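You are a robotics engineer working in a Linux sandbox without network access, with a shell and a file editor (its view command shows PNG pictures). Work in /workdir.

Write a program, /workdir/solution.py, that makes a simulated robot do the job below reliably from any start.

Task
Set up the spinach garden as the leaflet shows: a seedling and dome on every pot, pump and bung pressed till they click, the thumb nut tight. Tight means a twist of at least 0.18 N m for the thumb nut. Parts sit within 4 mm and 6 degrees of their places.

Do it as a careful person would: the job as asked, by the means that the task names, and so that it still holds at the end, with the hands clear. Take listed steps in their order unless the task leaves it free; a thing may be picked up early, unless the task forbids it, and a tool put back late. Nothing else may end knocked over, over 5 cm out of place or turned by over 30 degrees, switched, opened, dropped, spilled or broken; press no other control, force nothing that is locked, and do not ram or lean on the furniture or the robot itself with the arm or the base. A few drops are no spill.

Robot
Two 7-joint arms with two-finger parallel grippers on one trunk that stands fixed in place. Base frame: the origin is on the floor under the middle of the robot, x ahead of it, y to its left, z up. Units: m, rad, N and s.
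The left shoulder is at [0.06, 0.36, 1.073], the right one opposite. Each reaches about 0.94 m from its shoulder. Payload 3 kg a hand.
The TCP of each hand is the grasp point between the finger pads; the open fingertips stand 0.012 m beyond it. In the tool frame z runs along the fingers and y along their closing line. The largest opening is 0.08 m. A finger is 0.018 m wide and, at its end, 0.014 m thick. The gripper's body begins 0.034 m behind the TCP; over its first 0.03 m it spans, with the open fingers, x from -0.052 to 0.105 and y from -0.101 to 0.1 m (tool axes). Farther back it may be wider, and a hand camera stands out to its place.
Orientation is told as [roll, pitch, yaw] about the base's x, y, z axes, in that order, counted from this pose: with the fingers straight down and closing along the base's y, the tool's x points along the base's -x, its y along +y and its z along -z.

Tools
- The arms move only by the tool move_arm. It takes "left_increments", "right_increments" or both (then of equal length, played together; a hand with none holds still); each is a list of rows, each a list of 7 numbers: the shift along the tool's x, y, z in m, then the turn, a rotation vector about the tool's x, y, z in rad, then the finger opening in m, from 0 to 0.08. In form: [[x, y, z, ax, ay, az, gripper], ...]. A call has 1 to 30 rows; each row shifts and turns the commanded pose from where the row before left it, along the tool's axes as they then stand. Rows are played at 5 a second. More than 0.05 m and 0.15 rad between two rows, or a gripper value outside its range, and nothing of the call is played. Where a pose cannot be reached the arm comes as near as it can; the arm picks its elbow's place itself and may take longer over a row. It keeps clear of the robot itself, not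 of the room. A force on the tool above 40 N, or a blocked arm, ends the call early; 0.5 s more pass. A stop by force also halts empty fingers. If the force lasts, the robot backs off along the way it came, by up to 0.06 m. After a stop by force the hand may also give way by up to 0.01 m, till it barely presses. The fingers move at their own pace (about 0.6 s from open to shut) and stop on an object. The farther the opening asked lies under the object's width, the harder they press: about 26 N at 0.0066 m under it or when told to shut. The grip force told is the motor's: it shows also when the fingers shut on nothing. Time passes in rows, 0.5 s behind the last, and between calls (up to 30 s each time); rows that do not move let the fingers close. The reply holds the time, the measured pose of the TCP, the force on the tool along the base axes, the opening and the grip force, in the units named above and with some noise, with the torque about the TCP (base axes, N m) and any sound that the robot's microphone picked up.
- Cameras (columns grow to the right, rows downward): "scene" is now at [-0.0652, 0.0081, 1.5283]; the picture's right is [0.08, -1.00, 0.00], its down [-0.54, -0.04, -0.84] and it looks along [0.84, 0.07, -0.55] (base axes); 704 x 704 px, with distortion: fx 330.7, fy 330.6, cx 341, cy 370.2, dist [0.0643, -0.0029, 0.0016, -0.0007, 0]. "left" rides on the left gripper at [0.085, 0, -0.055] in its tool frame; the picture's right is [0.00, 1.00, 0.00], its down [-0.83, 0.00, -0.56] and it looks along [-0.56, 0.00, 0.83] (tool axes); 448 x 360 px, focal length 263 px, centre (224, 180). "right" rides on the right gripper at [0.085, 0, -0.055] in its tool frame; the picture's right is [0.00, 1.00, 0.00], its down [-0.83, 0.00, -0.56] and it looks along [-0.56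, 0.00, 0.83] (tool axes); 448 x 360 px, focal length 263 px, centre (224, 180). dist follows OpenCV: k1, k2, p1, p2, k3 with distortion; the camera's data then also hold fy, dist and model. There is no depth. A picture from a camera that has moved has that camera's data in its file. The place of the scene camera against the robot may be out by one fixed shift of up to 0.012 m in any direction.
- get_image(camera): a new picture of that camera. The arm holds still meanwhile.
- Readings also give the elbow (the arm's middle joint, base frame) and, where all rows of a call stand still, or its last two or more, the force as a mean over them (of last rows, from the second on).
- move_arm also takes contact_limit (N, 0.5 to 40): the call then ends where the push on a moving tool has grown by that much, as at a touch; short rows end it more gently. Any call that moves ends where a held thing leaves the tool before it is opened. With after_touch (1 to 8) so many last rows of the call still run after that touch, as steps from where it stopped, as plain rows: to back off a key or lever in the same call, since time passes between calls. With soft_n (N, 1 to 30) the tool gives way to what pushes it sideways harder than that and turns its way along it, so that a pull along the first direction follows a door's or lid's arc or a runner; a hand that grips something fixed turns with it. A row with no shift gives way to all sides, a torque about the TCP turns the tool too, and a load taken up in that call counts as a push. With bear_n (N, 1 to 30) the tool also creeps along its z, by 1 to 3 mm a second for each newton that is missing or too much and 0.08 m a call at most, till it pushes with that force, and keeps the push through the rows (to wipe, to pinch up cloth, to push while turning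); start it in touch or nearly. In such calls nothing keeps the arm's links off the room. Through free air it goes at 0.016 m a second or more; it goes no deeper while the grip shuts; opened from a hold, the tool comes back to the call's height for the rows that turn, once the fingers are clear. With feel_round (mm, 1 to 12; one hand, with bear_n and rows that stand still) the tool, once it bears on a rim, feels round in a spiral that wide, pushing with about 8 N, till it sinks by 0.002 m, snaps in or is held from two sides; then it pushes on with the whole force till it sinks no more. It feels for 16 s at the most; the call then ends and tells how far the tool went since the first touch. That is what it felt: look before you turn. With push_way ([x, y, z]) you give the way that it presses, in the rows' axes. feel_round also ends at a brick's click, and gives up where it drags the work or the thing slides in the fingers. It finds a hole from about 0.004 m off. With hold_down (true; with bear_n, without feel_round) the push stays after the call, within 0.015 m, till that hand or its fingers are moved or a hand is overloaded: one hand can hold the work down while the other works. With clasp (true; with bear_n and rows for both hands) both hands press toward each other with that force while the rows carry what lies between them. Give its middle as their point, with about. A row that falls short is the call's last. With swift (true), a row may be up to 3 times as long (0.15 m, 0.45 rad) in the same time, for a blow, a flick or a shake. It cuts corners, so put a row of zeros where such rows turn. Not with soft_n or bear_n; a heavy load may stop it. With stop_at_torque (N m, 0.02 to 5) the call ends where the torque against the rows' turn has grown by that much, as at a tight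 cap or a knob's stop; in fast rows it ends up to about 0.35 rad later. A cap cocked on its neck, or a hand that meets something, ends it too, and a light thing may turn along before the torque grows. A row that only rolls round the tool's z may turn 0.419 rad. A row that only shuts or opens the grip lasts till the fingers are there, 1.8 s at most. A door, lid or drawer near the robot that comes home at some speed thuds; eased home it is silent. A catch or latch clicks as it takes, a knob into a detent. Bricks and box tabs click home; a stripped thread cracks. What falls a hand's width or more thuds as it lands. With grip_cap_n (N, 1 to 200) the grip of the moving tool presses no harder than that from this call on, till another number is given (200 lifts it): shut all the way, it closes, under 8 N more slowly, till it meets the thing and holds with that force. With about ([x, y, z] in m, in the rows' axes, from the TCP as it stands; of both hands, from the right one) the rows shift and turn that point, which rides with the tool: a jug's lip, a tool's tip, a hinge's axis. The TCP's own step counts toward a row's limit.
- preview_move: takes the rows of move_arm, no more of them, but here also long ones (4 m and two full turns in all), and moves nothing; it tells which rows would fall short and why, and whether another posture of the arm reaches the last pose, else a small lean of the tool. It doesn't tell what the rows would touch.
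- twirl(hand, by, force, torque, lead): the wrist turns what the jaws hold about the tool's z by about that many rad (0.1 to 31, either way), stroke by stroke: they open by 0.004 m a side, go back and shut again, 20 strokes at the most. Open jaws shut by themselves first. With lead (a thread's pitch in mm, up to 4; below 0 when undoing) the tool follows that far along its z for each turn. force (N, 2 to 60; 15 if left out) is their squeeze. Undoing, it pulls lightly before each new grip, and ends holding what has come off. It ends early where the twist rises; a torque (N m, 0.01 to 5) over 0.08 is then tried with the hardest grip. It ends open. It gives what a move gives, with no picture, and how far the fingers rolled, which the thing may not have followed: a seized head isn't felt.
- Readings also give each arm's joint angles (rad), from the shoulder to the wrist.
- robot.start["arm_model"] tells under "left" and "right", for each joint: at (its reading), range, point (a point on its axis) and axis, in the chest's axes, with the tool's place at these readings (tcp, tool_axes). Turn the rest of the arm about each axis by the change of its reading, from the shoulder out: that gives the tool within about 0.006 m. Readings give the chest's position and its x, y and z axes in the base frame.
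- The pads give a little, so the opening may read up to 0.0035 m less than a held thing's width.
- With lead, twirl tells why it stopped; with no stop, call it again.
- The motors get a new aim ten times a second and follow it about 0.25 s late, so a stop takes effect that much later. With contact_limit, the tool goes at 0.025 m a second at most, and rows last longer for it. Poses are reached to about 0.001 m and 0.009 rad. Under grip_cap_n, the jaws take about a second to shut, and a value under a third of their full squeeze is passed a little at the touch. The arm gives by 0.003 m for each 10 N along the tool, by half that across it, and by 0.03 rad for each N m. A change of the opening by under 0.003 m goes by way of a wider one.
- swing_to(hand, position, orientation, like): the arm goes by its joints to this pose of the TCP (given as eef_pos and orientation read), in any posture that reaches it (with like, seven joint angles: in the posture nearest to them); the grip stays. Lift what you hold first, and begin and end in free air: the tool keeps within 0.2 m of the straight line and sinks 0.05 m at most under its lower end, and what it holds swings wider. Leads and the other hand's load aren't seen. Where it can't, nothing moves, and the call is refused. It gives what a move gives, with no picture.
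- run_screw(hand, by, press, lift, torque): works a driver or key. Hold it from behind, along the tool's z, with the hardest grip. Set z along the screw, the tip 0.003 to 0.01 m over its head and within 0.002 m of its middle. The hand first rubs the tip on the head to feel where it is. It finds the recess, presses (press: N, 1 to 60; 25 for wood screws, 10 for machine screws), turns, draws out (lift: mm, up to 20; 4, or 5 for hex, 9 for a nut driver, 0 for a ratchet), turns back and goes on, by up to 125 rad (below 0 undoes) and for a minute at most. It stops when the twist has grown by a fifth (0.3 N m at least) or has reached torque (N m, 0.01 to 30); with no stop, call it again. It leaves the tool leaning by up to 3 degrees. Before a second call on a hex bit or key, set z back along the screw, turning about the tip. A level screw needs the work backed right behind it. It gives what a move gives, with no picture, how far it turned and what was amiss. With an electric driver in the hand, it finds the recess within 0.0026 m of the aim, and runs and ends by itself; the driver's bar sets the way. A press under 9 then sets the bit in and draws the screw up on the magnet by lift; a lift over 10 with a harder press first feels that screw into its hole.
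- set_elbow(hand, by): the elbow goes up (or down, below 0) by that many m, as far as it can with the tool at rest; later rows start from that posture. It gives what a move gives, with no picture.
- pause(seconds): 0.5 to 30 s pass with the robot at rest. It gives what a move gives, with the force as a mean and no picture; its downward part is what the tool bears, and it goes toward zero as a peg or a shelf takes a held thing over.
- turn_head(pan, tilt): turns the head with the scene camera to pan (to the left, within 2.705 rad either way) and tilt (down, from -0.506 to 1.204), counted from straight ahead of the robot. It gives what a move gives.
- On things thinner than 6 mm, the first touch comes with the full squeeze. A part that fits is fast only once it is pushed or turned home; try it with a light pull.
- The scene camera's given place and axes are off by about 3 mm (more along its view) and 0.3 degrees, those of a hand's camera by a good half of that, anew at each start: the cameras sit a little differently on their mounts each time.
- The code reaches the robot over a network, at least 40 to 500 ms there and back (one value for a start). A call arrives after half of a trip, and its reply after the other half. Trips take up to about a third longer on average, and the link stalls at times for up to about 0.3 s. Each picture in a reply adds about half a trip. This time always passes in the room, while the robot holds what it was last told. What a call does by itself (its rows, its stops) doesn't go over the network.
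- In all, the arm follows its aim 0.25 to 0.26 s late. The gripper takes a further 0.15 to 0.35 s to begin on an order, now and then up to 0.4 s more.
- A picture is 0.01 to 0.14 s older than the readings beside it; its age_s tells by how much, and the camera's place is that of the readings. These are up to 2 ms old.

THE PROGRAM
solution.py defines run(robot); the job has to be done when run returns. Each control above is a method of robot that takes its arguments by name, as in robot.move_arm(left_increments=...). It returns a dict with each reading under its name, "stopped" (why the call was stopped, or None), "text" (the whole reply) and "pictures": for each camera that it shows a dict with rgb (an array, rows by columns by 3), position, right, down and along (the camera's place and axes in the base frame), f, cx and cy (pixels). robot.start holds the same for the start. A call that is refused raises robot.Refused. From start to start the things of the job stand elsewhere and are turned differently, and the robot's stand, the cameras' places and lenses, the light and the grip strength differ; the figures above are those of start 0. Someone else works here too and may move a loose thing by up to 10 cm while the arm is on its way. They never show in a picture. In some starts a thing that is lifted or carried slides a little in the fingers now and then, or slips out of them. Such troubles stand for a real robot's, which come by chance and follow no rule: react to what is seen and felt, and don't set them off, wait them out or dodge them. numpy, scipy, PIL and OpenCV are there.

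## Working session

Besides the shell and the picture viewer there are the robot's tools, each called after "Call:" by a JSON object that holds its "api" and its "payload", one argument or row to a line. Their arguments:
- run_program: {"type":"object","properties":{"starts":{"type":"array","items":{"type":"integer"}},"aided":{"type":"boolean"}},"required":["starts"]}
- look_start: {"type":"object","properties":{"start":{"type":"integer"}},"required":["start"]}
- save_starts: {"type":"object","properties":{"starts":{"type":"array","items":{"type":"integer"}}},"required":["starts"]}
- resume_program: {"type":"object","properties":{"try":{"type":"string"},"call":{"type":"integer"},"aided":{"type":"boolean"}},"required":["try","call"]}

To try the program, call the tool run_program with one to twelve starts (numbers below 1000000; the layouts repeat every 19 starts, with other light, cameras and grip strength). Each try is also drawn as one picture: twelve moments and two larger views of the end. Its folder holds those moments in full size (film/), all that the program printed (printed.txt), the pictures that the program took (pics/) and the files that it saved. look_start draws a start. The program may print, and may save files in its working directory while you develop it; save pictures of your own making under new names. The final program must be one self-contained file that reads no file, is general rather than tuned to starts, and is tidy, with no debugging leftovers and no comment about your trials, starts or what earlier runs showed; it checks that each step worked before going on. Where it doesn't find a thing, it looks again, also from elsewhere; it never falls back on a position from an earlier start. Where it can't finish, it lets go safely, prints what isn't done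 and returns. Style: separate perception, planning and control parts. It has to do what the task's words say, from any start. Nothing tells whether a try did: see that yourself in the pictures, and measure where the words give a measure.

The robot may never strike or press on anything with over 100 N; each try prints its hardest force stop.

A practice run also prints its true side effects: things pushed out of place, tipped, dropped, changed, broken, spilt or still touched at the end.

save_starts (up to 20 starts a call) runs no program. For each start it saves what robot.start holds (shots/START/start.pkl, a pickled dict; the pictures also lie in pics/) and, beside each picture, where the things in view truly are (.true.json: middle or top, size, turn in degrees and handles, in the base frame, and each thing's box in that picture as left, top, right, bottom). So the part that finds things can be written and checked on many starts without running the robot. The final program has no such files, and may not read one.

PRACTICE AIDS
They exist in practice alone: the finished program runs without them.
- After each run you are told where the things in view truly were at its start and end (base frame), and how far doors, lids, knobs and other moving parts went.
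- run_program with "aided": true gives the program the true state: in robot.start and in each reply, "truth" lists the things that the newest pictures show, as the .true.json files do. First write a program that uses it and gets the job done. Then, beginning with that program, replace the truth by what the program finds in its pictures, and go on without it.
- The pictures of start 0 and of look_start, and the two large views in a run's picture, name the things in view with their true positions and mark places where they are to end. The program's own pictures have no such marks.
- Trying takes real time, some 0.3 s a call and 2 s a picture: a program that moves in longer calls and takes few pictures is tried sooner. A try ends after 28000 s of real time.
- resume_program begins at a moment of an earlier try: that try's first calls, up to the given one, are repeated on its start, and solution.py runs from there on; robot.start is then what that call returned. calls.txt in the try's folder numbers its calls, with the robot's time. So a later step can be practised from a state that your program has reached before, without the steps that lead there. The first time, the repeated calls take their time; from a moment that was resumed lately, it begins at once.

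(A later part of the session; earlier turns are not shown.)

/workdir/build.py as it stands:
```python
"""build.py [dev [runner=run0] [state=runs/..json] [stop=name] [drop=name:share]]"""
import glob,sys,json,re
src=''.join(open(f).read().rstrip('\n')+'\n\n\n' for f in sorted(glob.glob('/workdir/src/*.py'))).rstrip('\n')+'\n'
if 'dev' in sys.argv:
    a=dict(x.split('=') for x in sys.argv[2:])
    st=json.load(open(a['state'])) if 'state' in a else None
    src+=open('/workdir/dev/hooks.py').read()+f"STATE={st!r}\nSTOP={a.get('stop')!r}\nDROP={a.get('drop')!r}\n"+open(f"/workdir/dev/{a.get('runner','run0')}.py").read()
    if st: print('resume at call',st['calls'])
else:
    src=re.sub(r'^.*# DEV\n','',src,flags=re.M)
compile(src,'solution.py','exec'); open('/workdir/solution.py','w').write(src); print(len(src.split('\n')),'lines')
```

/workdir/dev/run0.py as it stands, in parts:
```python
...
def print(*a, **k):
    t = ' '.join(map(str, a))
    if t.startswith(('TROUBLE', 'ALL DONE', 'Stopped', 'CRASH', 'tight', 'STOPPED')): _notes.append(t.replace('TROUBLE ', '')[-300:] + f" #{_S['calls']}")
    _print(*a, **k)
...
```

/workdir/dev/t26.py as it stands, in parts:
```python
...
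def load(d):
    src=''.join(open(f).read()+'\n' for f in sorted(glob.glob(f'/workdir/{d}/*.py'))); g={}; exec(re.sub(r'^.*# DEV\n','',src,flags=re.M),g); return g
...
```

Call:
{"api": "run_program", "payload": {
  "starts": [162,163,164,165,166,167,168,169,170,171,172,173]
}}

```text
start 162: the program ran to its end; ended at 867 s after 520 calls; force stops 0; side effects: none; picture: runs/056_start162/film.png
truly, at the start (base frame, m): garden tank middle [0.837, -0.013, 0.778], turned -106.0 degrees; planting deck middle [0.699, 0.348, 0.77], turned -93.0 degrees; net pot middle [0.616, -0.21, 0.77], turned -90.0 degrees; spinach seedling middle [0.683, -0.211, 0.781], turned -90.0 degrees; seedling dome middle [0.751, -0.211, 0.773], turned -90.0 degrees; net pot middle [0.616, -0.278, 0.77], turned -90.0 degrees; spinach seedling middle [0.683, -0.279, 0.781], turned -90.0 degrees; seedling dome middle [0.751, -0.279, 0.773], turned -90.0 degrees; net pot middle [0.616, -0.346, 0.77], turned -90.0 degrees; spinach seedling middle [0.683, -0.347, 0.781], turned -90.0 degrees; seedling dome middle [0.751, -0.347, 0.773], turned -90.0 degrees; net pot middle [0.615, -0.414, 0.77], turned -90.0 degrees; spinach seedling middle [0.682, -0.415, 0.781], turned -90.0 degrees; seedling dome middle [0.75, -0.415, 0.773], turned -90.0 degrees; level stick middle [0.819, -0.211, 0.781], turned -90.0 degrees; lamp post middle [0.886, -0.313, 0.85], turned -90.0 degrees
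truly, at the end (base frame, m): garden tank middle [0.662, -0.017, 0.778], turned -91.0 degrees; planting deck middle [0.647, -0.016, 0.82], turned -91.0 degrees; net pot middle [0.67, 0.068, 0.804], turned -91.0 degrees; spinach seedling middle [0.67, 0.069, 0.819], turned -91.0 degrees; seedling dome middle [0.67, 0.067, 0.842], turned -91.0 degrees; net pot middle [0.667, 0.013, 0.804], turned -94.0 degrees; spinach seedling middle [0.667, 0.012, 0.819], turned -91.0 degrees; seedling dome middle [0.667, 0.013, 0.842], turned -91.0 degrees; net pot middle [0.667, -0.044, 0.804], turned -92.0 degrees; spinach seedling middle [0.667, -0.043, 0.819], turned -91.0 degrees; seedling dome middle [0.666, -0.044, 0.842], turned -91.0 degrees; net pot middle [0.665, -0.101, 0.804], turned -91.0 degrees; spinach seedling middle [0.666, -0.1, 0.819], turned -91.0 degrees; seedling dome middle [0.665, -0.101, 0.842], turned -91.0 degrees; level stick middle [0.61, 0.059, 0.797], turned -91.0 degrees; lamp post middle [0.732, -0.019, 0.868], turned -91.0 degrees
Mishap with the seedling 2: it does not sit in its place.
The garden is set up.

start 163: the program ran to its end; ended at 897 s after 519 calls; force stops 0; side effects: none; picture: runs/056_start163/film.png
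truly, at the start (base frame, m): garden tank middle [0.843, 0.012, 0.778], turned -98.0 degrees; planting deck middle [0.687, 0.354, 0.77], turned -86.0 degrees; net pot middle [0.602, -0.198, 0.77], turned -90.0 degrees; spinach seedling middle [0.669, -0.197, 0.781], turned -90.0 degrees; seedling dome middle [0.737, -0.197, 0.773], turned -90.0 degrees; net pot middle [0.603, -0.266, 0.77], turned -90.0 degrees; spinach seedling middle [0.67, -0.265, 0.781], turned -90.0 degrees; seedling dome middle [0.738, -0.265, 0.773], turned -90.0 degrees; net pot middle [0.603, -0.334, 0.77], turned -90.0 degrees; spinach seedling middle [0.67, -0.333, 0.781], turned -90.0 degrees; seedling dome middle [0.738, -0.333, 0.773], turned -90.0 degrees; net pot middle [0.604, -0.402, 0.77], turned -90.0 degrees; spinach seedling middle [0.671, -0.401, 0.781], turned -90.0 degrees; seedling dome middle [0.739, -0.401, 0.773], turned -90.0 degrees; level stick middle [0.805, -0.196, 0.781], turned -90.0 degrees; lamp post middle [0.873, -0.298, 0.85], turned -90.0 degrees
truly, at the end (base frame, m): garden tank middle [0.651, -0.004, 0.778], turned -89.0 degrees; planting deck middle [0.637, -0.004, 0.82], turned -89.0 degrees; net pot middle [0.654, 0.08, 0.804], turned -100.0 degrees; spinach seedling middle [0.654, 0.081, 0.819], turned -89.0 degrees; seedling dome middle [0.654, 0.08, 0.842], turned -89.0 degrees; net pot middle [0.657, 0.024, 0.804], turned -89.0 degrees; spinach seedling middle [0.658, 0.025, 0.819], turned -89.0 degrees; seedling dome middle [0.658, 0.024, 0.842], turned -89.0 degrees; net pot middle [0.657, -0.032, 0.804], turned -90.0 degrees; spinach seedling middle [0.657, -0.032, 0.819], turned -90.0 degrees; seedling dome middle [0.658, -0.034,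 0.842], turned -95.0 degrees; net pot middle [0.659, -0.088, 0.804], turned -93.0 degrees; spinach seedling middle [0.659, -0.088, 0.819], turned -89.0 degrees; seedling dome middle [0.659, -0.088, 0.842], turned -89.0 degrees; level stick middle [0.598, 0.07, 0.797], turned -88.0 degrees; lamp post middle [0.722, -0.002, 0.868], turned -89.0 degrees
Mishap with the pump: it slipped out of the fingers.
Mishap with the pot 4: it slipped out of the fingers.
Mishap with the seedling 2: it does not sit in its place.
The garden is set up.

start 164: the program ran to its end; ended at 886 s after 430 calls; force stops 0; side effects: none; picture: runs/056_start164/film.png
truly, at the start (base frame, m): garden tank middle [0.85, 0.053, 0.778], turned -90.0 degrees; planting deck middle [0.669, 0.351, 0.77], turned -90.0 degrees; net pot middle [0.62, -0.173, 0.77], turned -90.0 degrees; spinach seedling middle [0.687, -0.173, 0.781], turned -90.0 degrees; seedling dome middle [0.755, -0.173, 0.773], turned -90.0 degrees; net pot middle [0.62, -0.241, 0.77], turned -90.0 degrees; spinach seedling middle [0.687, -0.241, 0.781], turned -90.0 degrees; seedling dome middle [0.755, -0.241, 0.773], turned -90.0 degrees; net pot middle [0.62, -0.309, 0.77], turned -90.0 degrees; spinach seedling middle [0.687, -0.309, 0.781], turned -90.0 degrees; seedling dome middle [0.755, -0.309, 0.773], turned -90.0 degrees; net pot middle [0.62, -0.377, 0.77], turned -90.0 degrees; spinach seedling middle [0.687, -0.377, 0.781], turned -90.0 degrees; seedling dome middle [0.755, -0.377, 0.773], turned -90.0 degrees; level stick middle [0.823, -0.173, 0.781], turned -90.0 degrees; lamp post middle [0.89, -0.275, 0.85], turned -90.0 degrees
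truly, at the end (base frame, m): garden tank middle [0.668, 0.02, 0.778], turned -90.0 degrees; planting deck middle [0.653, 0.02, 0.82], turned -90.0 degrees; net pot middle [0.673, 0.105, 0.804], turned -89.0 degrees; spinach seedling middle [0.673, 0.105, 0.819], turned -89.0 degrees; seedling dome middle [0.673, 0.105, 0.842], turned -90.0 degrees; net pot middle [0.672, 0.049, 0.804], turned -90.0 degrees; spinach seedling middle [0.672, 0.05, 0.819], turned -91.0 degrees; seedling dome middle [0.672, 0.049, 0.842], turned -90.0 degrees; net pot middle [0.672, -0.007, 0.804], turned -90.0 degrees; spinach seedling middle [0.672, -0.006, 0.819], turned -90.0 degrees; seedling dome middle [0.672, -0.007, 0.842], turned -90.0 degrees; net pot middle [0.673, -0.063, 0.804], turned -90.0 degrees; spinach seedling middle [0.672, -0.062, 0.819], turned -90.0 degrees; seedling dome middle [0.673, -0.063, 0.842], turned -90.0 degrees; level stick middle [0.614, 0.095, 0.797], turned -90.0 degrees; lamp post middle [0.738, 0.019, 0.868], turned -90.0 degrees
The garden is set up.

start 165: the program ran to its end; ended at 811 s after 425 calls; force stops 0; side effects: none; picture: runs/056_start165/film.png
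truly, at the start (base frame, m): garden tank middle [0.8, 0.026, 0.778], turned -94.0 degrees; planting deck middle [0.702, 0.323, 0.77], turned -90.0 degrees; net pot middle [0.62, -0.173, 0.77], turned -90.0 degrees; spinach seedling middle [0.687, -0.173, 0.781], turned -90.0 degrees; seedling dome middle [0.755, -0.173, 0.773], turned -90.0 degrees; net pot middle [0.62, -0.241, 0.77], turned -90.0 degrees; spinach seedling middle [0.687, -0.241, 0.781], turned -90.0 degrees; seedling dome middle [0.755, -0.241, 0.773], turned -90.0 degrees; net pot middle [0.62, -0.309, 0.77], turned -90.0 degrees; spinach seedling middle [0.687, -0.309, 0.781], turned -90.0 degrees; seedling dome middle [0.755, -0.309, 0.773], turned -90.0 degrees; net pot middle [0.62, -0.377, 0.77], turned -90.0 degrees; spinach seedling middle [0.687, -0.377, 0.781], turned -90.0 degrees; seedling dome middle [0.755, -0.377, 0.773], turned -90.0 degrees; level stick middle [0.823, -0.173, 0.781], turned -90.0 degrees; lamp post middle [0.89, -0.275, 0.85], turned -90.0 degrees
truly, at the end (base frame, m): garden tank middle [0.667, 0.016, 0.778], turned -90.0 degrees; planting deck middle [0.651, 0.016, 0.82], turned -90.0 degrees; net pot middle [0.672, 0.1, 0.804], turned -91.0 degrees; spinach seedling middle [0.672, 0.101, 0.819], turned -90.0 degrees; seedling dome middle [0.672, 0.101, 0.842], turned -91.0 degrees; net pot middle [0.671, 0.044, 0.804], turned -91.0 degrees; spinach seedling middle [0.672, 0.045, 0.819], turned -96.0 degrees; seedling dome middle [0.672, 0.045, 0.842], turned -91.0 degrees; net pot middle [0.67, -0.011, 0.804], turned -105.0 degrees; spinach seedling middle [0.671, -0.01, 0.819], turned -90.0 degrees; seedling dome middle [0.67, -0.011, 0.842], turned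 -90.0 degrees; net pot middle [0.67, -0.069, 0.804], turned -90.0 degrees; spinach seedling middle [0.67, -0.068, 0.819], turned -90.0 degrees; seedling dome middle [0.67, -0.069, 0.842], turned -95.0 degrees; level stick middle [0.614, 0.091, 0.797], turned -94.0 degrees; lamp post middle [0.737, 0.015, 0.868], turned -90.0 degrees
The garden is set up.

start 166: the program ran to its end; ended at 816 s after 427 calls; force stops 0; side effects: none; picture: runs/056_start166/film.png
truly, at the start (base frame, m): garden tank middle [0.837, 0.052, 0.778], turned -89.0 degrees; planting deck middle [0.692, 0.356, 0.77], turned -91.0 degrees; net pot middle [0.603, -0.204, 0.77], turned -81.0 degrees; spinach seedling middle [0.669, -0.193, 0.781], turned -81.0 degrees; seedling dome middle [0.736, -0.182, 0.773], turned -81.0 degrees; net pot middle [0.614, -0.271, 0.77], turned -81.0 degrees; spinach seedling middle [0.68, -0.261, 0.781], turned -81.0 degrees; seedling dome middle [0.747, -0.25, 0.773], turned -81.0 degrees; net pot middle [0.625, -0.338, 0.77], turned -81.0 degrees; spinach seedling middle [0.691, -0.328, 0.781], turned -81.0 degrees; seedling dome middle [0.758, -0.317, 0.773], turned -81.0 degrees; net pot middle [0.636, -0.406, 0.77], turned -81.0 degrees; spinach seedling middle [0.702, -0.395, 0.781], turned -81.0 degrees; seedling dome middle [0.769, -0.384, 0.773], turned -81.0 degrees; level stick middle [0.803, -0.171, 0.781], turned -81.0 degrees; lamp post middle [0.886, -0.261, 0.85], turned -81.0 degrees
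truly, at the end (base frame, m): garden tank middle [0.667, 0.002, 0.778], turned -88.0 degrees; planting deck middle [0.651, 0.0, 0.82], turned -89.0 degrees; net pot middle [0.669, 0.085, 0.804], turned -88.0 degrees; spinach seedling middle [0.669, 0.086, 0.819], turned -88.0 degrees; seedling dome middle [0.669, 0.086, 0.842], turned -88.0 degrees; net pot middle [0.671, 0.029, 0.804], turned -88.0 degrees; spinach seedling middle [0.671, 0.03, 0.819], turned -88.0 degrees; seedling dome middle [0.671, 0.03, 0.842], turned -88.0 degrees; net pot middle [0.672, -0.027, 0.804], turned -88.0 degrees; spinach seedling middle [0.672, -0.027, 0.819], turned -88.0 degrees; seedling dome middle [0.673, -0.028, 0.842], turned -88.0 degrees; net pot middle [0.673, -0.082, 0.804], turned -88.0 degrees; spinach seedling middle [0.673, -0.082, 0.819], turned -88.0 degrees; seedling dome middle [0.673, -0.083, 0.842], turned -88.0 degrees; level stick middle [0.611, 0.074, 0.797], turned -88.0 degrees; lamp post middle [0.737, 0.003, 0.868], turned -88.0 degrees
The garden is set up.

start 167: the program ran to its end; ended at 727 s after 422 calls; force stops 0; side effects: none; picture: runs/056_start167/film.png
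truly, at the start (base frame, m): garden tank middle [0.84, 0.02, 0.778], turned -90.0 degrees; planting deck middle [0.682, 0.32, 0.77], turned -94.0 degrees; net pot middle [0.606, -0.157, 0.77], turned -90.0 degrees; spinach seedling middle [0.673, -0.157, 0.781], turned -90.0 degrees; seedling dome middle [0.741, -0.157, 0.773], turned -90.0 degrees; net pot middle [0.606, -0.225, 0.77], turned -90.0 degrees; spinach seedling middle [0.673, -0.225, 0.781], turned -90.0 degrees; seedling dome middle [0.741, -0.225, 0.773], turned -90.0 degrees; net pot middle [0.606, -0.293, 0.77], turned -90.0 degrees; spinach seedling middle [0.673, -0.293, 0.781], turned -90.0 degrees; seedling dome middle [0.741, -0.293, 0.773], turned -90.0 degrees; net pot middle [0.605, -0.361, 0.77], turned -90.0 degrees; spinach seedling middle [0.672, -0.361, 0.781], turned -90.0 degrees; seedling dome middle [0.74, -0.361, 0.773], turned -90.0 degrees; level stick middle [0.809, -0.158, 0.781], turned -90.0 degrees; lamp post middle [0.876, -0.26, 0.85], turned -90.0 degrees
truly, at the end (base frame, m): garden tank middle [0.655, 0.027, 0.778], turned -91.0 degrees; planting deck middle [0.641, 0.028, 0.82], turned -91.0 degrees; net pot middle [0.661, 0.111, 0.804], turned -91.0 degrees; spinach seedling middle [0.662, 0.112, 0.819], turned -91.0 degrees; seedling dome middle [0.661, 0.111, 0.842], turned -91.0 degrees; net pot middle [0.661, 0.055, 0.804], turned -91.0 degrees; spinach seedling middle [0.661, 0.055, 0.819], turned -91.0 degrees; seedling dome middle [0.661, 0.055, 0.842], turned -91.0 degrees; net pot middle [0.661, -0.001, 0.804], turned -91.0 degrees; spinach seedling middle [0.661, 0.0, 0.819], turned -91.0 degrees; seedling dome middle [0.66, -0.001, 0.842],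 turned -91.0 degrees; net pot middle [0.66, -0.057, 0.804], turned -91.0 degrees; spinach seedling middle [0.659, -0.056, 0.819], turned -91.0 degrees; seedling dome middle [0.66, -0.056, 0.842], turned -91.0 degrees; level stick middle [0.605, 0.103, 0.797], turned -91.0 degrees; lamp post middle [0.726, 0.025, 0.868], turned -91.0 degrees
The garden is set up.

start 168: the program ran to its end; ended at 776 s after 464 calls; force stops 0; side effects: none; picture: runs/056_start168/film.png
truly, at the start (base frame, m): garden tank middle [0.865, 0.03, 0.778], turned -94.0 degrees; planting deck middle [0.667, 0.366, 0.77], turned -100.0 degrees; net pot middle [0.618, -0.177, 0.77], turned -92.0 degrees; spinach seedling middle [0.685, -0.179, 0.781], turned -92.0 degrees; seedling dome middle [0.753, -0.181, 0.773], turned -92.0 degrees; net pot middle [0.616, -0.245, 0.77], turned -92.0 degrees; spinach seedling middle [0.683, -0.247, 0.781], turned -92.0 degrees; seedling dome middle [0.751, -0.249, 0.773], turned -92.0 degrees; net pot middle [0.614, -0.312, 0.77], turned -92.0 degrees; spinach seedling middle [0.681, -0.315, 0.781], turned -92.0 degrees; seedling dome middle [0.749, -0.317, 0.773], turned -92.0 degrees; net pot middle [0.612, -0.38, 0.77], turned -92.0 degrees; spinach seedling middle [0.679, -0.383, 0.781], turned -92.0 degrees; seedling dome middle [0.747, -0.385, 0.773], turned -92.0 degrees; level stick middle [0.821, -0.183, 0.781], turned -92.0 degrees; lamp post middle [0.885, -0.287, 0.85], turned -92.0 degrees
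truly, at the end (base frame, m): garden tank middle [0.663, 0.014, 0.778], turned -93.0 degrees; planting deck middle [0.649, 0.015, 0.82], turned -93.0 degrees; net pot middle [0.673, 0.097, 0.804], turned -94.0 degrees; spinach seedling middle [0.673, 0.098, 0.819], turned -93.0 degrees; seedling dome middle [0.673, 0.098, 0.842], turned -94.0 degrees; net pot middle [0.67, 0.042, 0.804], turned -93.0 degrees; spinach seedling middle [0.67, 0.043, 0.819], turned -93.0 degrees; seedling dome middle [0.67, 0.042, 0.842], turned -93.0 degrees; net pot middle [0.668, -0.013, 0.804], turned -93.0 degrees; spinach seedling middle [0.668, -0.013, 0.819], turned -93.0 degrees; seedling dome middle [0.667, -0.013, 0.842], turned -93.0 degrees; net pot middle [0.664, -0.07, 0.804], turned -93.0 degrees; spinach seedling middle [0.664, -0.069, 0.819], turned -93.0 degrees; seedling dome middle [0.664, -0.07, 0.842], turned -93.0 degrees; level stick middle [0.616, 0.091, 0.797], turned -93.0 degrees; lamp post middle [0.734, 0.009, 0.868], turned -93.0 degrees
Mishap with the post: it slipped out of the fingers.
The garden is set up.

start 169: the program ran to its end; ended at 1287 s after 672 calls; force stops 0; side effects: none; picture: runs/056_start169/film.png
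truly, at the start (base frame, m): garden tank middle [0.865, 0.038, 0.778], turned -95.0 degrees; planting deck middle [0.691, 0.334, 0.77], turned -88.0 degrees; net pot middle [0.605, -0.19, 0.77], turned -84.0 degrees; spinach seedling middle [0.672, -0.183, 0.781], turned -84.0 degrees; seedling dome middle [0.739, -0.175, 0.773], turned -84.0 degrees; net pot middle [0.613, -0.258, 0.77], turned -84.0 degrees; spinach seedling middle [0.679, -0.25, 0.781], turned -84.0 degrees; seedling dome middle [0.747, -0.243, 0.773], turned -84.0 degrees; net pot middle [0.62, -0.325, 0.77], turned -84.0 degrees; spinach seedling middle [0.687, -0.318, 0.781], turned -84.0 degrees; seedling dome middle [0.754, -0.31, 0.773], turned -84.0 degrees; net pot middle [0.628, -0.393, 0.77], turned -84.0 degrees; spinach seedling middle [0.694, -0.386, 0.781], turned -84.0 degrees; seedling dome middle [0.762, -0.378, 0.773], turned -84.0 degrees; level stick middle [0.807, -0.168, 0.781], turned -84.0 degrees; lamp post middle [0.885, -0.261, 0.85], turned -84.0 degrees
truly, at the end (base frame, m): garden tank middle [0.665, 0.0, 0.778], turned -88.0 degrees; planting deck middle [0.65, 0.0, 0.82], turned -87.0 degrees; net pot middle [0.666, 0.085, 0.804], turned -87.0 degrees; spinach seedling middle [0.666, 0.085, 0.819], turned -87.0 degrees; seedling dome middle [0.666, 0.085, 0.842], turned -87.0 degrees; net pot middle [0.668, 0.028, 0.804], turned -88.0 degrees; spinach seedling middle [0.667, 0.028, 0.819], turned -88.0 degrees; seedling dome middle [0.667, 0.028, 0.842], turned -91.0 degrees; net pot middle [0.671, -0.027, 0.804], turned -87.0 degrees; spinach seedling middle [0.672, -0.027, 0.819], turned 13.0 degrees; seedling dome middle [0.671, -0.027, 0.842], turned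 -87.0 degrees; net pot middle [0.673, -0.083, 0.804], turned -88.0 degrees; spinach seedling middle [0.674, -0.083, 0.819], turned -86.0 degrees; seedling dome middle [0.674, -0.084, 0.842], turned -88.0 degrees; level stick middle [0.607, 0.073, 0.797], turned -87.0 degrees; lamp post middle [0.736, 0.002, 0.868], turned -88.0 degrees
Mishap with the pump: it slipped out of the fingers.
Mishap with the pump: the right arm did not get where it was sent (stopped in row 5 (right hand): the arm was blocked (forearm on something outside); the commanded pose is now the measured one).
Mishap with the pot 4: it slipped out of the fingers.
Mishap with the seedling 3: it slipped out of the fingers.
Mishap with the seedling 3: the fingers did not close on it.
Mishap with the seedling 3: the fingers did not close on it.
Mishap with the seedling 3: it slipped out of the fingers.
The garden is set up.

start 170: the program ran to its end; ended at 776 s after 433 calls; force stops 0; side effects: none; picture: runs/056_start170/film.png
truly, at the start (base frame, m): garden tank middle [0.834, 0.032, 0.778], turned -93.0 degrees; planting deck middle [0.668, 0.327, 0.77], turned -84.0 degrees; net pot middle [0.612, -0.182, 0.77], turned -88.0 degrees; spinach seedling middle [0.679, -0.18, 0.781], turned -88.0 degrees; seedling dome middle [0.747, -0.178, 0.773], turned -88.0 degrees; net pot middle [0.614, -0.25, 0.77], turned -88.0 degrees; spinach seedling middle [0.681, -0.248, 0.781], turned -88.0 degrees; seedling dome middle [0.749, -0.246, 0.773], turned -88.0 degrees; net pot middle [0.616, -0.318, 0.77], turned -88.0 degrees; spinach seedling middle [0.683, -0.316, 0.781], turned -88.0 degrees; seedling dome middle [0.751, -0.314, 0.773], turned -88.0 degrees;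 net pot middle [0.619, -0.386, 0.77], turned -88.0 degrees; spinach seedling middle [0.686, -0.384, 0.781], turned -88.0 degrees; seedling dome middle [0.754, -0.382, 0.773], turned -88.0 degrees; level stick middle [0.815, -0.175, 0.781], turned -88.0 degrees; lamp post middle [0.885, -0.275, 0.85], turned -88.0 degrees
truly, at the end (base frame, m): garden tank middle [0.661, 0.01, 0.778], turned -88.0 degrees; planting deck middle [0.646, 0.009, 0.82], turned -88.0 degrees; net pot middle [0.664, 0.094, 0.804], turned -88.0 degrees; spinach seedling middle [0.664, 0.095, 0.819], turned -87.0 degrees; seedling dome middle [0.664, 0.092, 0.842], turned -88.0 degrees; net pot middle [0.665, 0.037, 0.804], turned -88.0 degrees; spinach seedling middle [0.665, 0.036, 0.819], turned -88.0 degrees; seedling dome middle [0.665, 0.036, 0.842], turned -88.0 degrees; net pot middle [0.667, -0.018, 0.804], turned -88.0 degrees; spinach seedling middle [0.667, -0.017, 0.819], turned -88.0 degrees; seedling dome middle [0.668, -0.019, 0.842], turned -88.0 degrees; net pot middle [0.67, -0.075, 0.804], turned -88.0 degrees; spinach seedling middle [0.67, -0.074, 0.819], turned -88.0 degrees; seedling dome middle [0.67, -0.074, 0.842], turned -88.0 degrees; level stick middle [0.605, 0.082, 0.797], turned -105.0 degrees; lamp post middle [0.732, 0.012, 0.868], turned -88.0 degrees
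The garden is set up.

start 171: the program ran to its end; ended at 761 s after 442 calls; force stops 0; side effects: none; picture: runs/056_start171/film.png
truly, at the start (base frame, m): garden tank middle [0.835, 0.024, 0.778], turned -96.0 degrees; planting deck middle [0.667, 0.342, 0.77], turned -95.0 degrees; net pot middle [0.609, -0.169, 0.77], turned -91.0 degrees; spinach seedling middle [0.676, -0.17, 0.781], turned -91.0 degrees; seedling dome middle [0.744, -0.171, 0.773], turned -91.0 degrees; net pot middle [0.608, -0.236, 0.77], turned -91.0 degrees; spinach seedling middle [0.675, -0.238, 0.781], turned -91.0 degrees; seedling dome middle [0.743, -0.239, 0.773], turned -91.0 degrees; net pot middle [0.606, -0.304, 0.77], turned -91.0 degrees; spinach seedling middle [0.673, -0.306, 0.781], turned -91.0 degrees; seedling dome middle [0.741, -0.307, 0.773], turned -91.0 degrees; net pot middle [0.605, -0.372, 0.77], turned -91.0 degrees; spinach seedling middle [0.672, -0.374, 0.781], turned -91.0 degrees; seedling dome middle [0.74, -0.375, 0.773], turned -91.0 degrees; level stick middle [0.812, -0.172, 0.781], turned -91.0 degrees; lamp post middle [0.877, -0.275, 0.85], turned -91.0 degrees
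truly, at the end (base frame, m): garden tank middle [0.654, 0.02, 0.778], turned -92.0 degrees; planting deck middle [0.64, 0.02, 0.82], turned -92.0 degrees; net pot middle [0.663, 0.103, 0.804], turned -95.0 degrees; spinach seedling middle [0.663, 0.103, 0.819], turned -92.0 degrees; seedling dome middle [0.662, 0.103, 0.842], turned -91.0 degrees; net pot middle [0.66, 0.048, 0.804], turned -92.0 degrees; spinach seedling middle [0.66, 0.047, 0.819], turned -91.0 degrees; seedling dome middle [0.66, 0.048, 0.842], turned -92.0 degrees; net pot middle [0.659, -0.008, 0.804], turned -92.0 degrees; spinach seedling middle [0.659, -0.007, 0.819], turned -92.0 degrees; seedling dome middle [0.66, -0.008, 0.842], turned -92.0 degrees; net pot middle [0.658, -0.065, 0.804], turned -91.0 degrees; spinach seedling middle [0.659, -0.064, 0.819], turned -91.0 degrees; seedling dome middle [0.657, -0.065, 0.842], turned -92.0 degrees; level stick middle [0.605, 0.097, 0.797], turned -92.0 degrees; lamp post middle [0.724, 0.018, 0.868], turned -92.0 degrees
Mishap with the seedling 1: it does not sit in its place.
The garden is set up.

start 172: the program ran to its end; ended at 721 s after 424 calls; force stops 0; side effects: none; picture: runs/056_start172/film.png
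truly, at the start (base frame, m): garden tank middle [0.828, 0.06, 0.778], turned -83.0 degrees; planting deck middle [0.673, 0.374, 0.77], turned -96.0 degrees; net pot middle [0.6, -0.19, 0.77], turned -84.0 degrees; spinach seedling middle [0.667, -0.182, 0.781], turned -84.0 degrees; seedling dome middle [0.734, -0.174, 0.773], turned -84.0 degrees; net pot middle [0.608, -0.257, 0.77], turned -84.0 degrees; spinach seedling middle [0.674, -0.25, 0.781], turned -84.0 degrees; seedling dome middle [0.742, -0.242, 0.773], turned -84.0 degrees; net pot middle [0.615, -0.325, 0.77], turned -84.0 degrees; spinach seedling middle [0.682, -0.317, 0.781], turned -84.0 degrees; seedling dome middle [0.75, -0.309, 0.773], turned -84.0 degrees; net pot middle [0.623, -0.392, 0.77], turned -84.0 degrees; spinach seedling middle [0.69, -0.385, 0.781], turned -84.0 degrees; seedling dome middle [0.757, -0.377, 0.773], turned -84.0 degrees; level stick middle [0.802, -0.167, 0.781], turned -84.0 degrees; lamp post middle [0.88, -0.26, 0.85], turned -84.0 degrees
truly, at the end (base frame, m): garden tank middle [0.661, 0.01, 0.778], turned -90.0 degrees; planting deck middle [0.646, 0.01, 0.82], turned -90.0 degrees; net pot middle [0.665, 0.094, 0.804], turned -90.0 degrees; spinach seedling middle [0.665, 0.095, 0.819], turned -90.0 degrees; seedling dome middle [0.664, 0.095, 0.842], turned -90.0 degrees; net pot middle [0.666, 0.039, 0.804], turned -90.0 degrees; spinach seedling middle [0.665, 0.04, 0.819], turned -90.0 degrees; seedling dome middle [0.665, 0.04, 0.842], turned -90.0 degrees; net pot middle [0.667, -0.017, 0.804], turned -89.0 degrees; spinach seedling middle [0.667, -0.017, 0.819], turned -90.0 degrees; seedling dome middle [0.666, -0.018, 0.842], turned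 -90.0 degrees; net pot middle [0.667, -0.074, 0.804], turned -90.0 degrees; spinach seedling middle [0.666, -0.073, 0.819], turned -90.0 degrees; seedling dome middle [0.667, -0.074, 0.842], turned -90.0 degrees; level stick middle [0.608, 0.085, 0.797], turned -90.0 degrees; lamp post middle [0.732, 0.01, 0.868], turned -90.0 degrees
The garden is set up.

start 173: the program ran to its end; ended at 820 s after 412 calls; force stops 0; side effects: none; picture: runs/056_start173/film.png
truly, at the start (base frame, m): garden tank middle [0.815, -0.005, 0.778], turned -87.0 degrees; planting deck middle [0.666, 0.312, 0.77], turned -89.0 degrees; net pot middle [0.612, -0.189, 0.77], turned -89.0 degrees; spinach seedling middle [0.679, -0.188, 0.781], turned -89.0 degrees; seedling dome middle [0.747, -0.187, 0.773], turned -89.0 degrees; net pot middle [0.613, -0.257, 0.77], turned -89.0 degrees; spinach seedling middle [0.68, -0.256, 0.781], turned -89.0 degrees; seedling dome middle [0.748, -0.255, 0.773], turned -89.0 degrees; net pot middle [0.614, -0.325, 0.77], turned -89.0 degrees; spinach seedling middle [0.681, -0.324, 0.781], turned -89.0 degrees; seedling dome middle [0.749, -0.323, 0.773], turned -89.0 degrees; net pot middle [0.615, -0.393, 0.77], turned -89.0 degrees; spinach seedling middle [0.682, -0.392, 0.781], turned -89.0 degrees; seedling dome middle [0.75, -0.391, 0.773], turned -89.0 degrees; level stick middle [0.815, -0.186, 0.781], turned -89.0 degrees; lamp post middle [0.884, -0.287, 0.85], turned -89.0 degrees
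truly, at the end (base frame, m): garden tank middle [0.664, -0.006, 0.778], turned -89.0 degrees; planting deck middle [0.65, -0.005, 0.82], turned -89.0 degrees; net pot middle [0.669, 0.079, 0.804], turned -89.0 degrees; spinach seedling middle [0.668, 0.08, 0.819], turned -90.0 degrees; seedling dome middle [0.669, 0.079, 0.842], turned -89.0 degrees; net pot middle [0.67, 0.023, 0.804], turned -90.0 degrees; spinach seedling middle [0.671, 0.023, 0.819], turned -89.0 degrees; seedling dome middle [0.67, 0.023, 0.842], turned -89.0 degrees; net pot middle [0.671, -0.032, 0.804], turned -88.0 degrees; spinach seedling middle [0.671, -0.032, 0.819], turned -89.0 degrees; seedling dome middle [0.671, -0.032, 0.842], turned -89.0 degrees; net pot middle [0.672, -0.089, 0.804], turned -88.0 degrees; spinach seedling middle [0.672, -0.089, 0.819], turned -89.0 degrees; seedling dome middle [0.671, -0.089, 0.842], turned -89.0 degrees; level stick middle [0.61, 0.069, 0.797], turned -89.0 degrees; lamp post middle [0.735, -0.005, 0.868], turned -89.0 degrees
The garden is set up.
```

```bash
cd /workdir; cmp solution.py keep/final_056.py && echo same; cat dev/ends.py; python3 dev/ends.py 056; grep -h -i -E "hardest|leant|up to" runs/056_start*/printed.txt runs/056_start169/calls.txt | cut -c1-200 | head
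```

```text
same
import sys,glob,cv2,numpy as np
T=[]
for d in sorted(glob.glob(f'/workdir/runs/{sys.argv[1]}_*')):
    P=sorted(glob.glob(d+'/pics/*_right.png')); im=cv2.imread(P[-1-int((sys.argv+[0])[2])])[10:300,60:390].copy()
    cv2.putText(im,d[-3:],(3,18),0,.6,(0,255,255),2); T.append(im)
while len(T)%4: T.append(0*T[0])
cv2.imwrite('/workdir/tmp/a.png',np.vstack([np.hstack(T[i:i+4]) for i in range(0,len(T),4)]))
```

View /workdir/tmp/a.png

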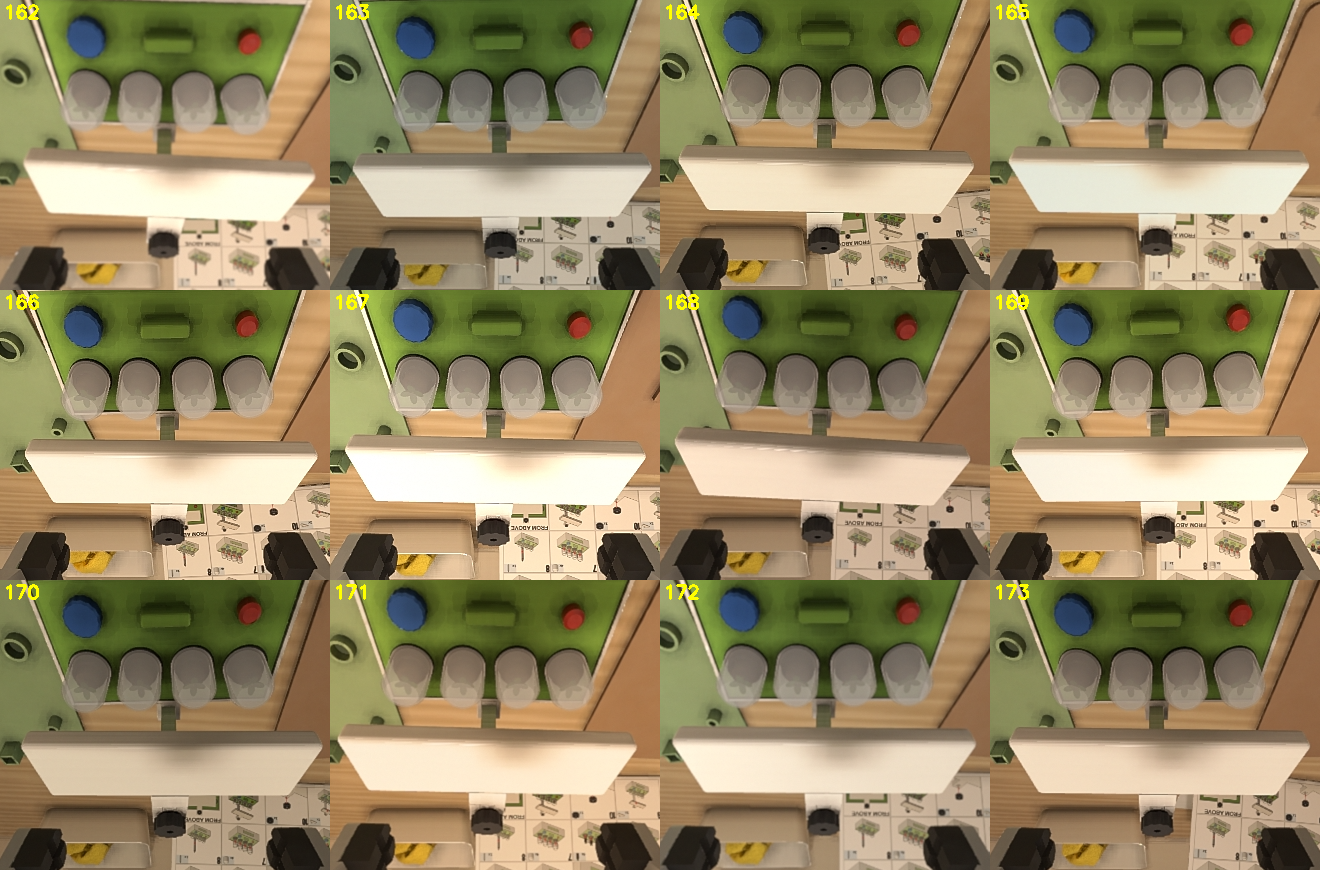

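```bash
cd /workdir; ls runs/056_start169 runs/056_start169/film | head -30; sed -n 20,75p runs/056_start169/calls.txt | cut -c1-170; ls runs/056_start169/pics | head -40 | tr '\n' ' '
```

```text
runs/056_start169:
calls.txt
film
film.png
pics
printed.txt
solution.py

runs/056_start169/film:
00_0s.png
01_46s.png
02_99s.png
03_143s.png
04_200s.png
05_284s.png
06_444s.png
07_641s.png
08_832s.png
09_972s.png
10_1140s.png
11_1287s.png
20 44.6 s move_arm
21 44.8 s get_image
22 46.0 s move_arm
23 46.2 s get_image
24 48.9 s move_arm
25 50.3 s move_arm
26 53.4 s move_arm
27 53.6 s get_image
28 57.4 s move_arm
29 57.6 s get_image
30 73.3 s move_arm
31 73.5 s get_image
32 76.4 s move_arm
33 76.6 s get_image
34 77.9 s move_arm
35 81.2 s move_arm
36 83.0 s move_arm
37 83.2 s get_image
38 84.4 s move_arm
39 84.6 s get_image
40 87.3 s move_arm
41 89.6 s move_arm
42 94.2 s move_arm
43 95.3 s move_arm
44 96.8 s move_arm
45 99.4 s move_arm
46 101.3 s move_arm
47 103.0 s move_arm
48 104.7 s move_arm
49 106.7 s move_arm
50 108.6 s move_arm
51 109.9 s set_elbow
52 111.8 s move_arm
53 112.8 s set_elbow
54 115.4 s move_arm
55 116.5 s move_arm
56 118.9 s move_arm
57 120.2 s set_elbow
58 122.1 s move_arm
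59 123.9 s move_arm
60 125.7 s move_arm
61 127.5 s move_arm
62 129.6 s move_arm
63 129.8 s get_image
64 130.9 s move_arm
65 134.2 s move_arm
66 135.8 s move_arm
67 136.0 s get_image
68 137.2 s move_arm
69 137.4 s get_image
70 140.3 s move_arm
71 142.8 s move_arm
72 147.8 s move_arm
73 147.9 s get_image
74 149.2 s move_arm
75 151.3 s move_arm
000_left.json 000_left.png 000_right.json 000_right.png 000_scene.json 000_scene.png 007_left.json 007_left.png 015_left.json 015_left.png 022_right.json 022_right.png 026_right.json 026_right.png 029_right.json 029_right.png 034_right.json 034_right.png 036_right.json 036_right.png 039_right.json 039_right.png 041_right.json 041_right.png 046_right.json 046_right.png 048_right.json 048_right.png 079_right.json 079_right.png 084_right.json 084_right.png 086_right.json 086_right.png 091_left.json 091_left.png 100_left.json 100_left.png 113_right.json 113_right.png 
```

```bash
cd /workdir; cat src/e_arm.py
```

```text
# =============================================================================
# Control: one arm
# =============================================================================

ELBOW_PLAY = 0.05   # by which an elbow may stand beside the plane of shoulder and wrist
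ELBOW_EDGE = -0.39  # the y beyond which it comes near the wall
SLACK = 2.0         # grip force under which the fingers hold nothing fast


def rows_between(start, goal, opening, step):
    """Rows of move_arm for a straight way from one tool pose to another."""
    shift, turn = goal.p - start.p, rotation_vector(start.R.T @ goal.R)
    count = int(max(1, np.ceil(np.linalg.norm(shift) / step), np.ceil(np.linalg.norm(turn) / 0.14)))
    return [[*map(float, (start.R @ rotation(*(turn * k / count))).T @ shift / count),
             *map(float, turn / count), float(opening)] for k in range(count)]


class Arm:
    """An arm with its gripper and its hand camera.

    Rows count from the commanded pose, round which the joints stick and slip. So that pose is
    kept as `aim`, and only drawn a little toward each reading.
    """

    def __init__(self, robot, side):
        self.robot, self.side = robot, side
        self.opening = WIDE_OPEN
        self.mount = Pose()
        self.clicked = False
        self.held_width = None
        self.note(robot.start)
        self.aim = self.pose

    def note(self, reply):
        def read(name):
            return reply[f"{self.side}_{name}"]

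        self.pose = Pose(read("eef_pos"), Rotation.from_euler("xyz", read("orientation")).as_matrix() @ FINGERS_DOWN)
        self.width, self.squeeze = read("gripper_width"), read("gripper_force")
        self.twist = -float(self.pose.R[:, 2] @ read("moment"))
        self.elbow, self.stopped = np.array(read("elbow")), reply.get("stopped")
        for sound in re.findall("snap|click|pop", str(reply.get("heard"))):
            self.clicked = sound != "pop"

    def play(self, rows, trim=0.0, **options):
        """Plays rows till one is stopped; `trim` is how far the aim is then drawn toward the reading."""
        for first in range(0, len(rows), 30):
            batch = rows[first:first + 30]
            self.note(self.robot.move_arm(**{f"{self.side}_increments": batch}, **options))
            for row in batch:
                self.aim = self.aim @ Pose(row[:3], rotation(*row[3:6]))
            if self.stopped or np.linalg.norm(self.pose.p - self.aim.p) > 0.008:
                self.aim = self.pose
            if self.held_width:
                self.check_hold()
            if self.stopped:
                return
        error = np.r_[self.pose.p - self.aim.p, rotation_vector(self.pose.R @ self.aim.R.T)]
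        self.aim = self.aim.nudged(trim * error, Pose(self.aim.p))

    def check_hold(self):
        """Makes sure that there is still something between the fingers; slack ones are shut again first."""
        stopped = self.stopped
        if self.squeeze < SLACK and "left the" not in str(stopped):
            self.note(self.robot.move_arm(**{f"{self.side}_increments": self.still(3)}))
            self.stopped = self.stopped or stopped
        if self.width < 0.25 * self.held_width or "left the" in str(self.stopped):
            self.held_width = None
            raise Trouble("it slipped out of the fingers")

    def still(self, count):
        return [[0.0] * 6 + [float(self.opening)]] * count

    def move(self, *goals, opening=None, step=0.04, rest=0):
        """Goes through free air by way of the given poses."""
        if opening is not None:
            self.opening = opening
        at, rows = self.aim, []
        for goal in goals:
            at, rows = goal, rows + rows_between(at, goal, self.opening, step)
        self.play(rows + self.still(rest), trim=0.12)
        if self.stopped or np.linalg.norm(self.pose.p - goals[-1].p) > 0.008:
            raise Trouble(f"the {self.side} arm did not get where it was sent ({self.stopped or 'out of reach'})")

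    def follow(self, way, opening=None):
        """Goes along a way leg by leg, bringing the elbow back on top where a turn of the tool has swung it aside."""
        leg = []
        for pose in way:
            leg.append(pose)
            if pose is way[-1] or turn_between(pose, self.aim) > 0.5:
                self.move(*leg, opening=opening, rest=2 * (pose is way[-1]))
                leg = []
                aside = (self.elbow - SHOULDERS[self.side]) @ Posture(self.side, self.pose).sideways
                if abs(aside) > (ELBOW_PLAY if self.elbow[1] > ELBOW_EDGE else ELBOW_PLAY / 3):
                    self.note(self.robot.set_elbow(hand=self.side, by=0.1))

    def rise(self, height, step=0.02):
        self.move(self.aim.at_height(height), step=step)

    def descend(self, *legs, limit=3.0):
        """Goes straight down leg by leg, each a height and a row length; True if it touched something."""
        at, rows = self.aim, []
        for height, step in legs:
            if height < at.p[2]:
                rows += rows_between(at, at.at_height(height), self.opening, step)
                at = at.at_height(height)
        self.stopped = None
        self.play(rows, trim=0.3, contact_limit=limit)
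        if self.stopped:
            self.aim = at.at_height(self.pose.p[2])
        return bool(self.stopped)

    def roll(self, angle, step, lead=0.0, **options):
        """Turns clockwise about the fingers' axis, following a thread of this pitch."""
        count = int(np.ceil(abs(angle) / step))
        row = [0.0, 0.0, float(lead * angle / count / (2 * np.pi)), 0.0, 0.0, float(angle / count), float(self.opening)]
        self.play([row] * count + self.still(2), **options)

    def set_fingers(self, opening, squeeze=200):
        self.opening, self.held_width = min(opening, WIDE_OPEN), None
        self.play(self.still(1), grip_cap_n=squeeze)

    def grasp(self, width, squeeze=200):
        """Shuts the fingers on a thing of this width; on anything else they open again."""
        opening = self.opening
        self.set_fingers(0.0, squeeze)
        if not -5 * MM < self.width - width < 2.5 * MM:
            self.set_fingers(opening)
            raise Trouble("the fingers did not close on it")
        self.held_width = self.width

    def look(self):
        return View(self.robot.get_image(camera=self.side)["pictures"][self.side], self.width, self.mount)
```

```bash
cd /workdir; python3 - <<'E'
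import cv2,numpy as np,glob,json
d='runs/056_start169/'
A=[cv2.imread(d+'film/'+f) for f in ('01_46s.png','02_99s.png','03_143s.png')]
A=[cv2.resize(a,(600,int(a.shape[0]*600/a.shape[1]))) for a in A]
B=[cv2.resize(cv2.imread(d+f'pics/{n:03d}_right.png')[::-1,::-1],(360,289)) for n in (36,39,41,46,79)]
cv2.imwrite('tmp/a.png',np.vstack([np.hstack(A),np.hstack(B)]))
for n in (41,46,48,79):
    j=json.load(open(d+f'pics/{n:03d}_right.json')); print(n,{k:j[k] for k in ('position','right','along')})
E
```

```text
41 {'position': [0.7405, -0.368, 0.886], 'right': [0.0334, 0.9994, -0.0021], 'along': [0.5619, -0.0206, -0.8269]}
46 {'position': [0.7403, -0.367, 0.8234], 'right': [0.0332, 0.9994, -0.0023], 'along': [0.5618, -0.0206, -0.827]}
48 {'position': [0.7399, -0.3672, 0.8377], 'right': [0.0331, 0.9994, -0.0023], 'along': [0.5614, -0.0205, -0.8273]}
79 {'position': [0.7549, -0.4439, 0.8521], 'right': [-0.7084, 0.7058, -0.002], 'along': [0.612, 0.6128, -0.5]}
```

View /workdir/tmp/a.png

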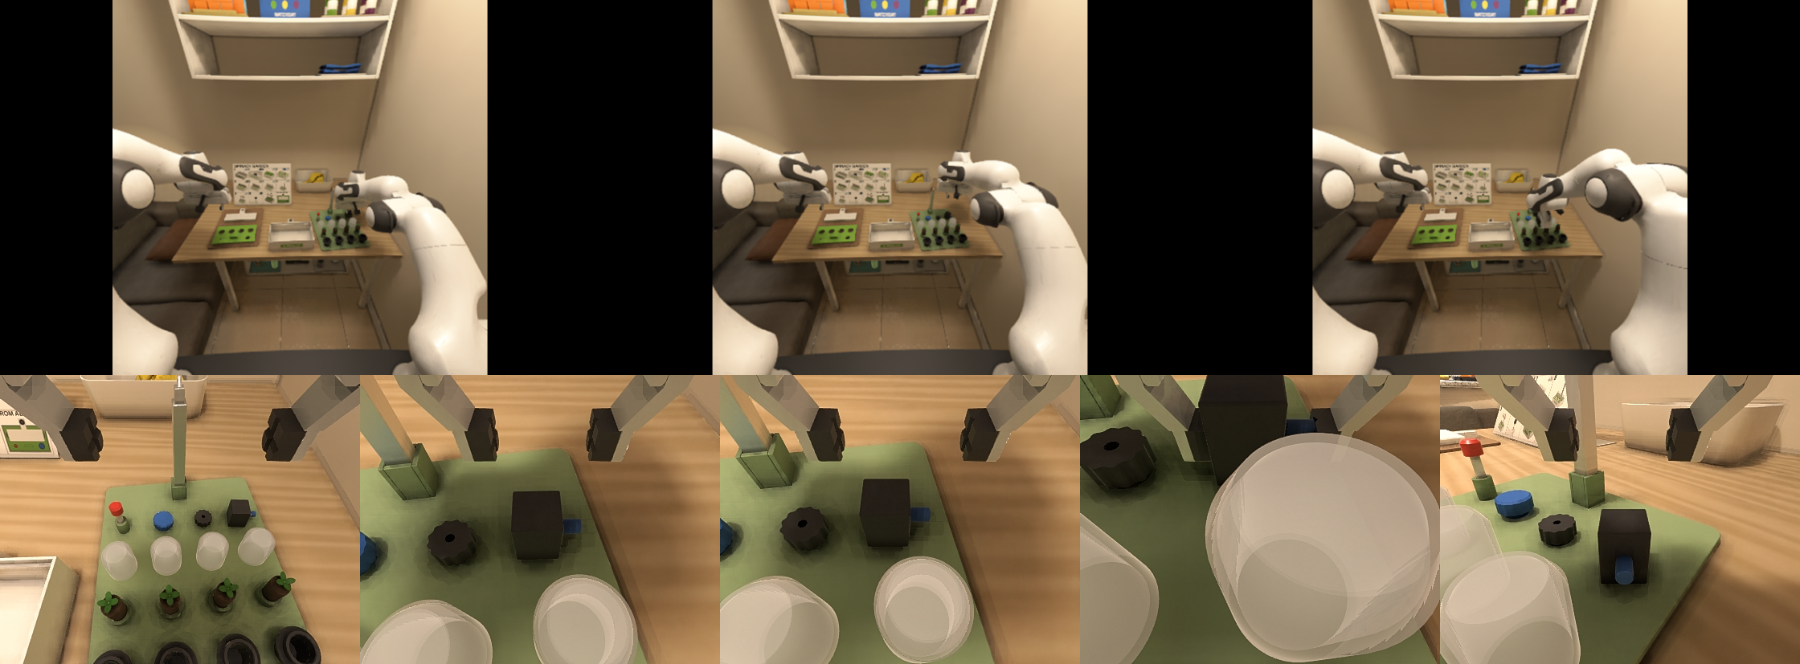

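```bash
cd /workdir; cat dev/run0.py | head -40; python3 build.py dev "stop=deck"
```

```text
_print, _notes = print, []
def print(*a, **k):
    t = ' '.join(map(str, a))
    if t.startswith(('TROUBLE', 'ALL DONE', 'Stopped', 'CRASH', 'tight', 'STOPPED')): _notes.append(t.replace('TROUBLE ', '')[-300:] + f" #{_S['calls']}")
    _print(*a, **k)
class _Stop(Exception): pass
_complete, _review, _travel, _work = Job.complete, Job.review, Job.travel, Job.work
def _c(job, step):
    _save(job, step.name if step.name not in _S else step.name + 'again'); _S[step.name] = 1
    if step.name == STOP: raise _Stop()
    return _complete(job, step)
def _r(job):
    print(f"== review (after call {_S['calls']})"); return _review(job)
_drops = dict(d.split(':') for d in DROP.split(',')) if DROP else {}
def _t(job, arm, goal, opening=None):
    if arm.held_width and job.step.name in _drops:
        spec = _drops.pop(job.step.name); rng = np.random.default_rng(int(abs(arm.pose.p[1]) * 1e5))
        share = rng.uniform(.15, 1) if spec[0] == 'r' else float(spec.rstrip('t'))
        way = plan_way(arm.side, arm.aim, goal, job.grasp.opening, job.grip @ job.step.shape.skin(4*MM), job.surroundings(arm), TABLE + TRAY_LEVEL + job.step.handling.top + TIP + 3*MM)
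        way = way[:1 + int(share % 1 * len(way))]; at, rows = arm.aim, []
        if share > 1: way = [w.moved(z=.03 * int(share)) for w in way]
        if spec[-1] == 't':
            for _ in range(50):
                g = tool_pose(way[-1].p, rng.uniform(-1.8, 2.6), -0.9)
                g = g.at_height(job.surroundings(arm).clear_height(g, np.vstack([arm_points(arm.side, g, job.grasp.opening, 8), job.grip @ job.step.shape.hull])) + .012)
                if can_reach(arm.side, g) and g.p[2] < way[-1].p[2] + .04: break
            _travel(job, arm, g); arm.set_fingers(job.grasp.opening + .01)
        else:
            for g in way: at, rows = g, rows + rows_between(at, g, arm.opening, .04)
            for r in rows[-3:]: r[6] = job.grasp.opening
            arm.held_width = None; arm.opening = job.grasp.opening; arm.play(rows + arm.still(2))
        _S['slip'] = 1
        raise Trouble(f'DROPPED at {share:.2f}')
    _travel(job, arm, goal, opening)
Job.complete, Job.review, Job.travel = _c, _r, _t
def _w(job):
    if STATE:
        _restore(job, STATE); job.survey = lambda: None
    try: _work(job)
    except _Stop: print('STOPPED as asked'); return
2192 lines
```

Call:
{"api": "resume_program", "payload": {
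  "try": "056_start169",
  "call": 0,
  "aided": true
}}

```text
refused: call: 1 to 672 in that try
```

```bash
cd /workdir; cp keep/final_056.py solution.py; d=$(ls -d runs/057* 2>/dev/null); echo $d; grep -E "^--|TROUBLE|^  #(3[4-9]|[45][0-9]|6[0-3]) " $d/printed.txt | cut -c1-330
```

```text
grep: /printed.txt: No such file or directory
```

```bash
cd /workdir; cat > solution.py <<'E'
def run(robot):
    print(robot.start["text"])
E
```

```text
(no output)
```

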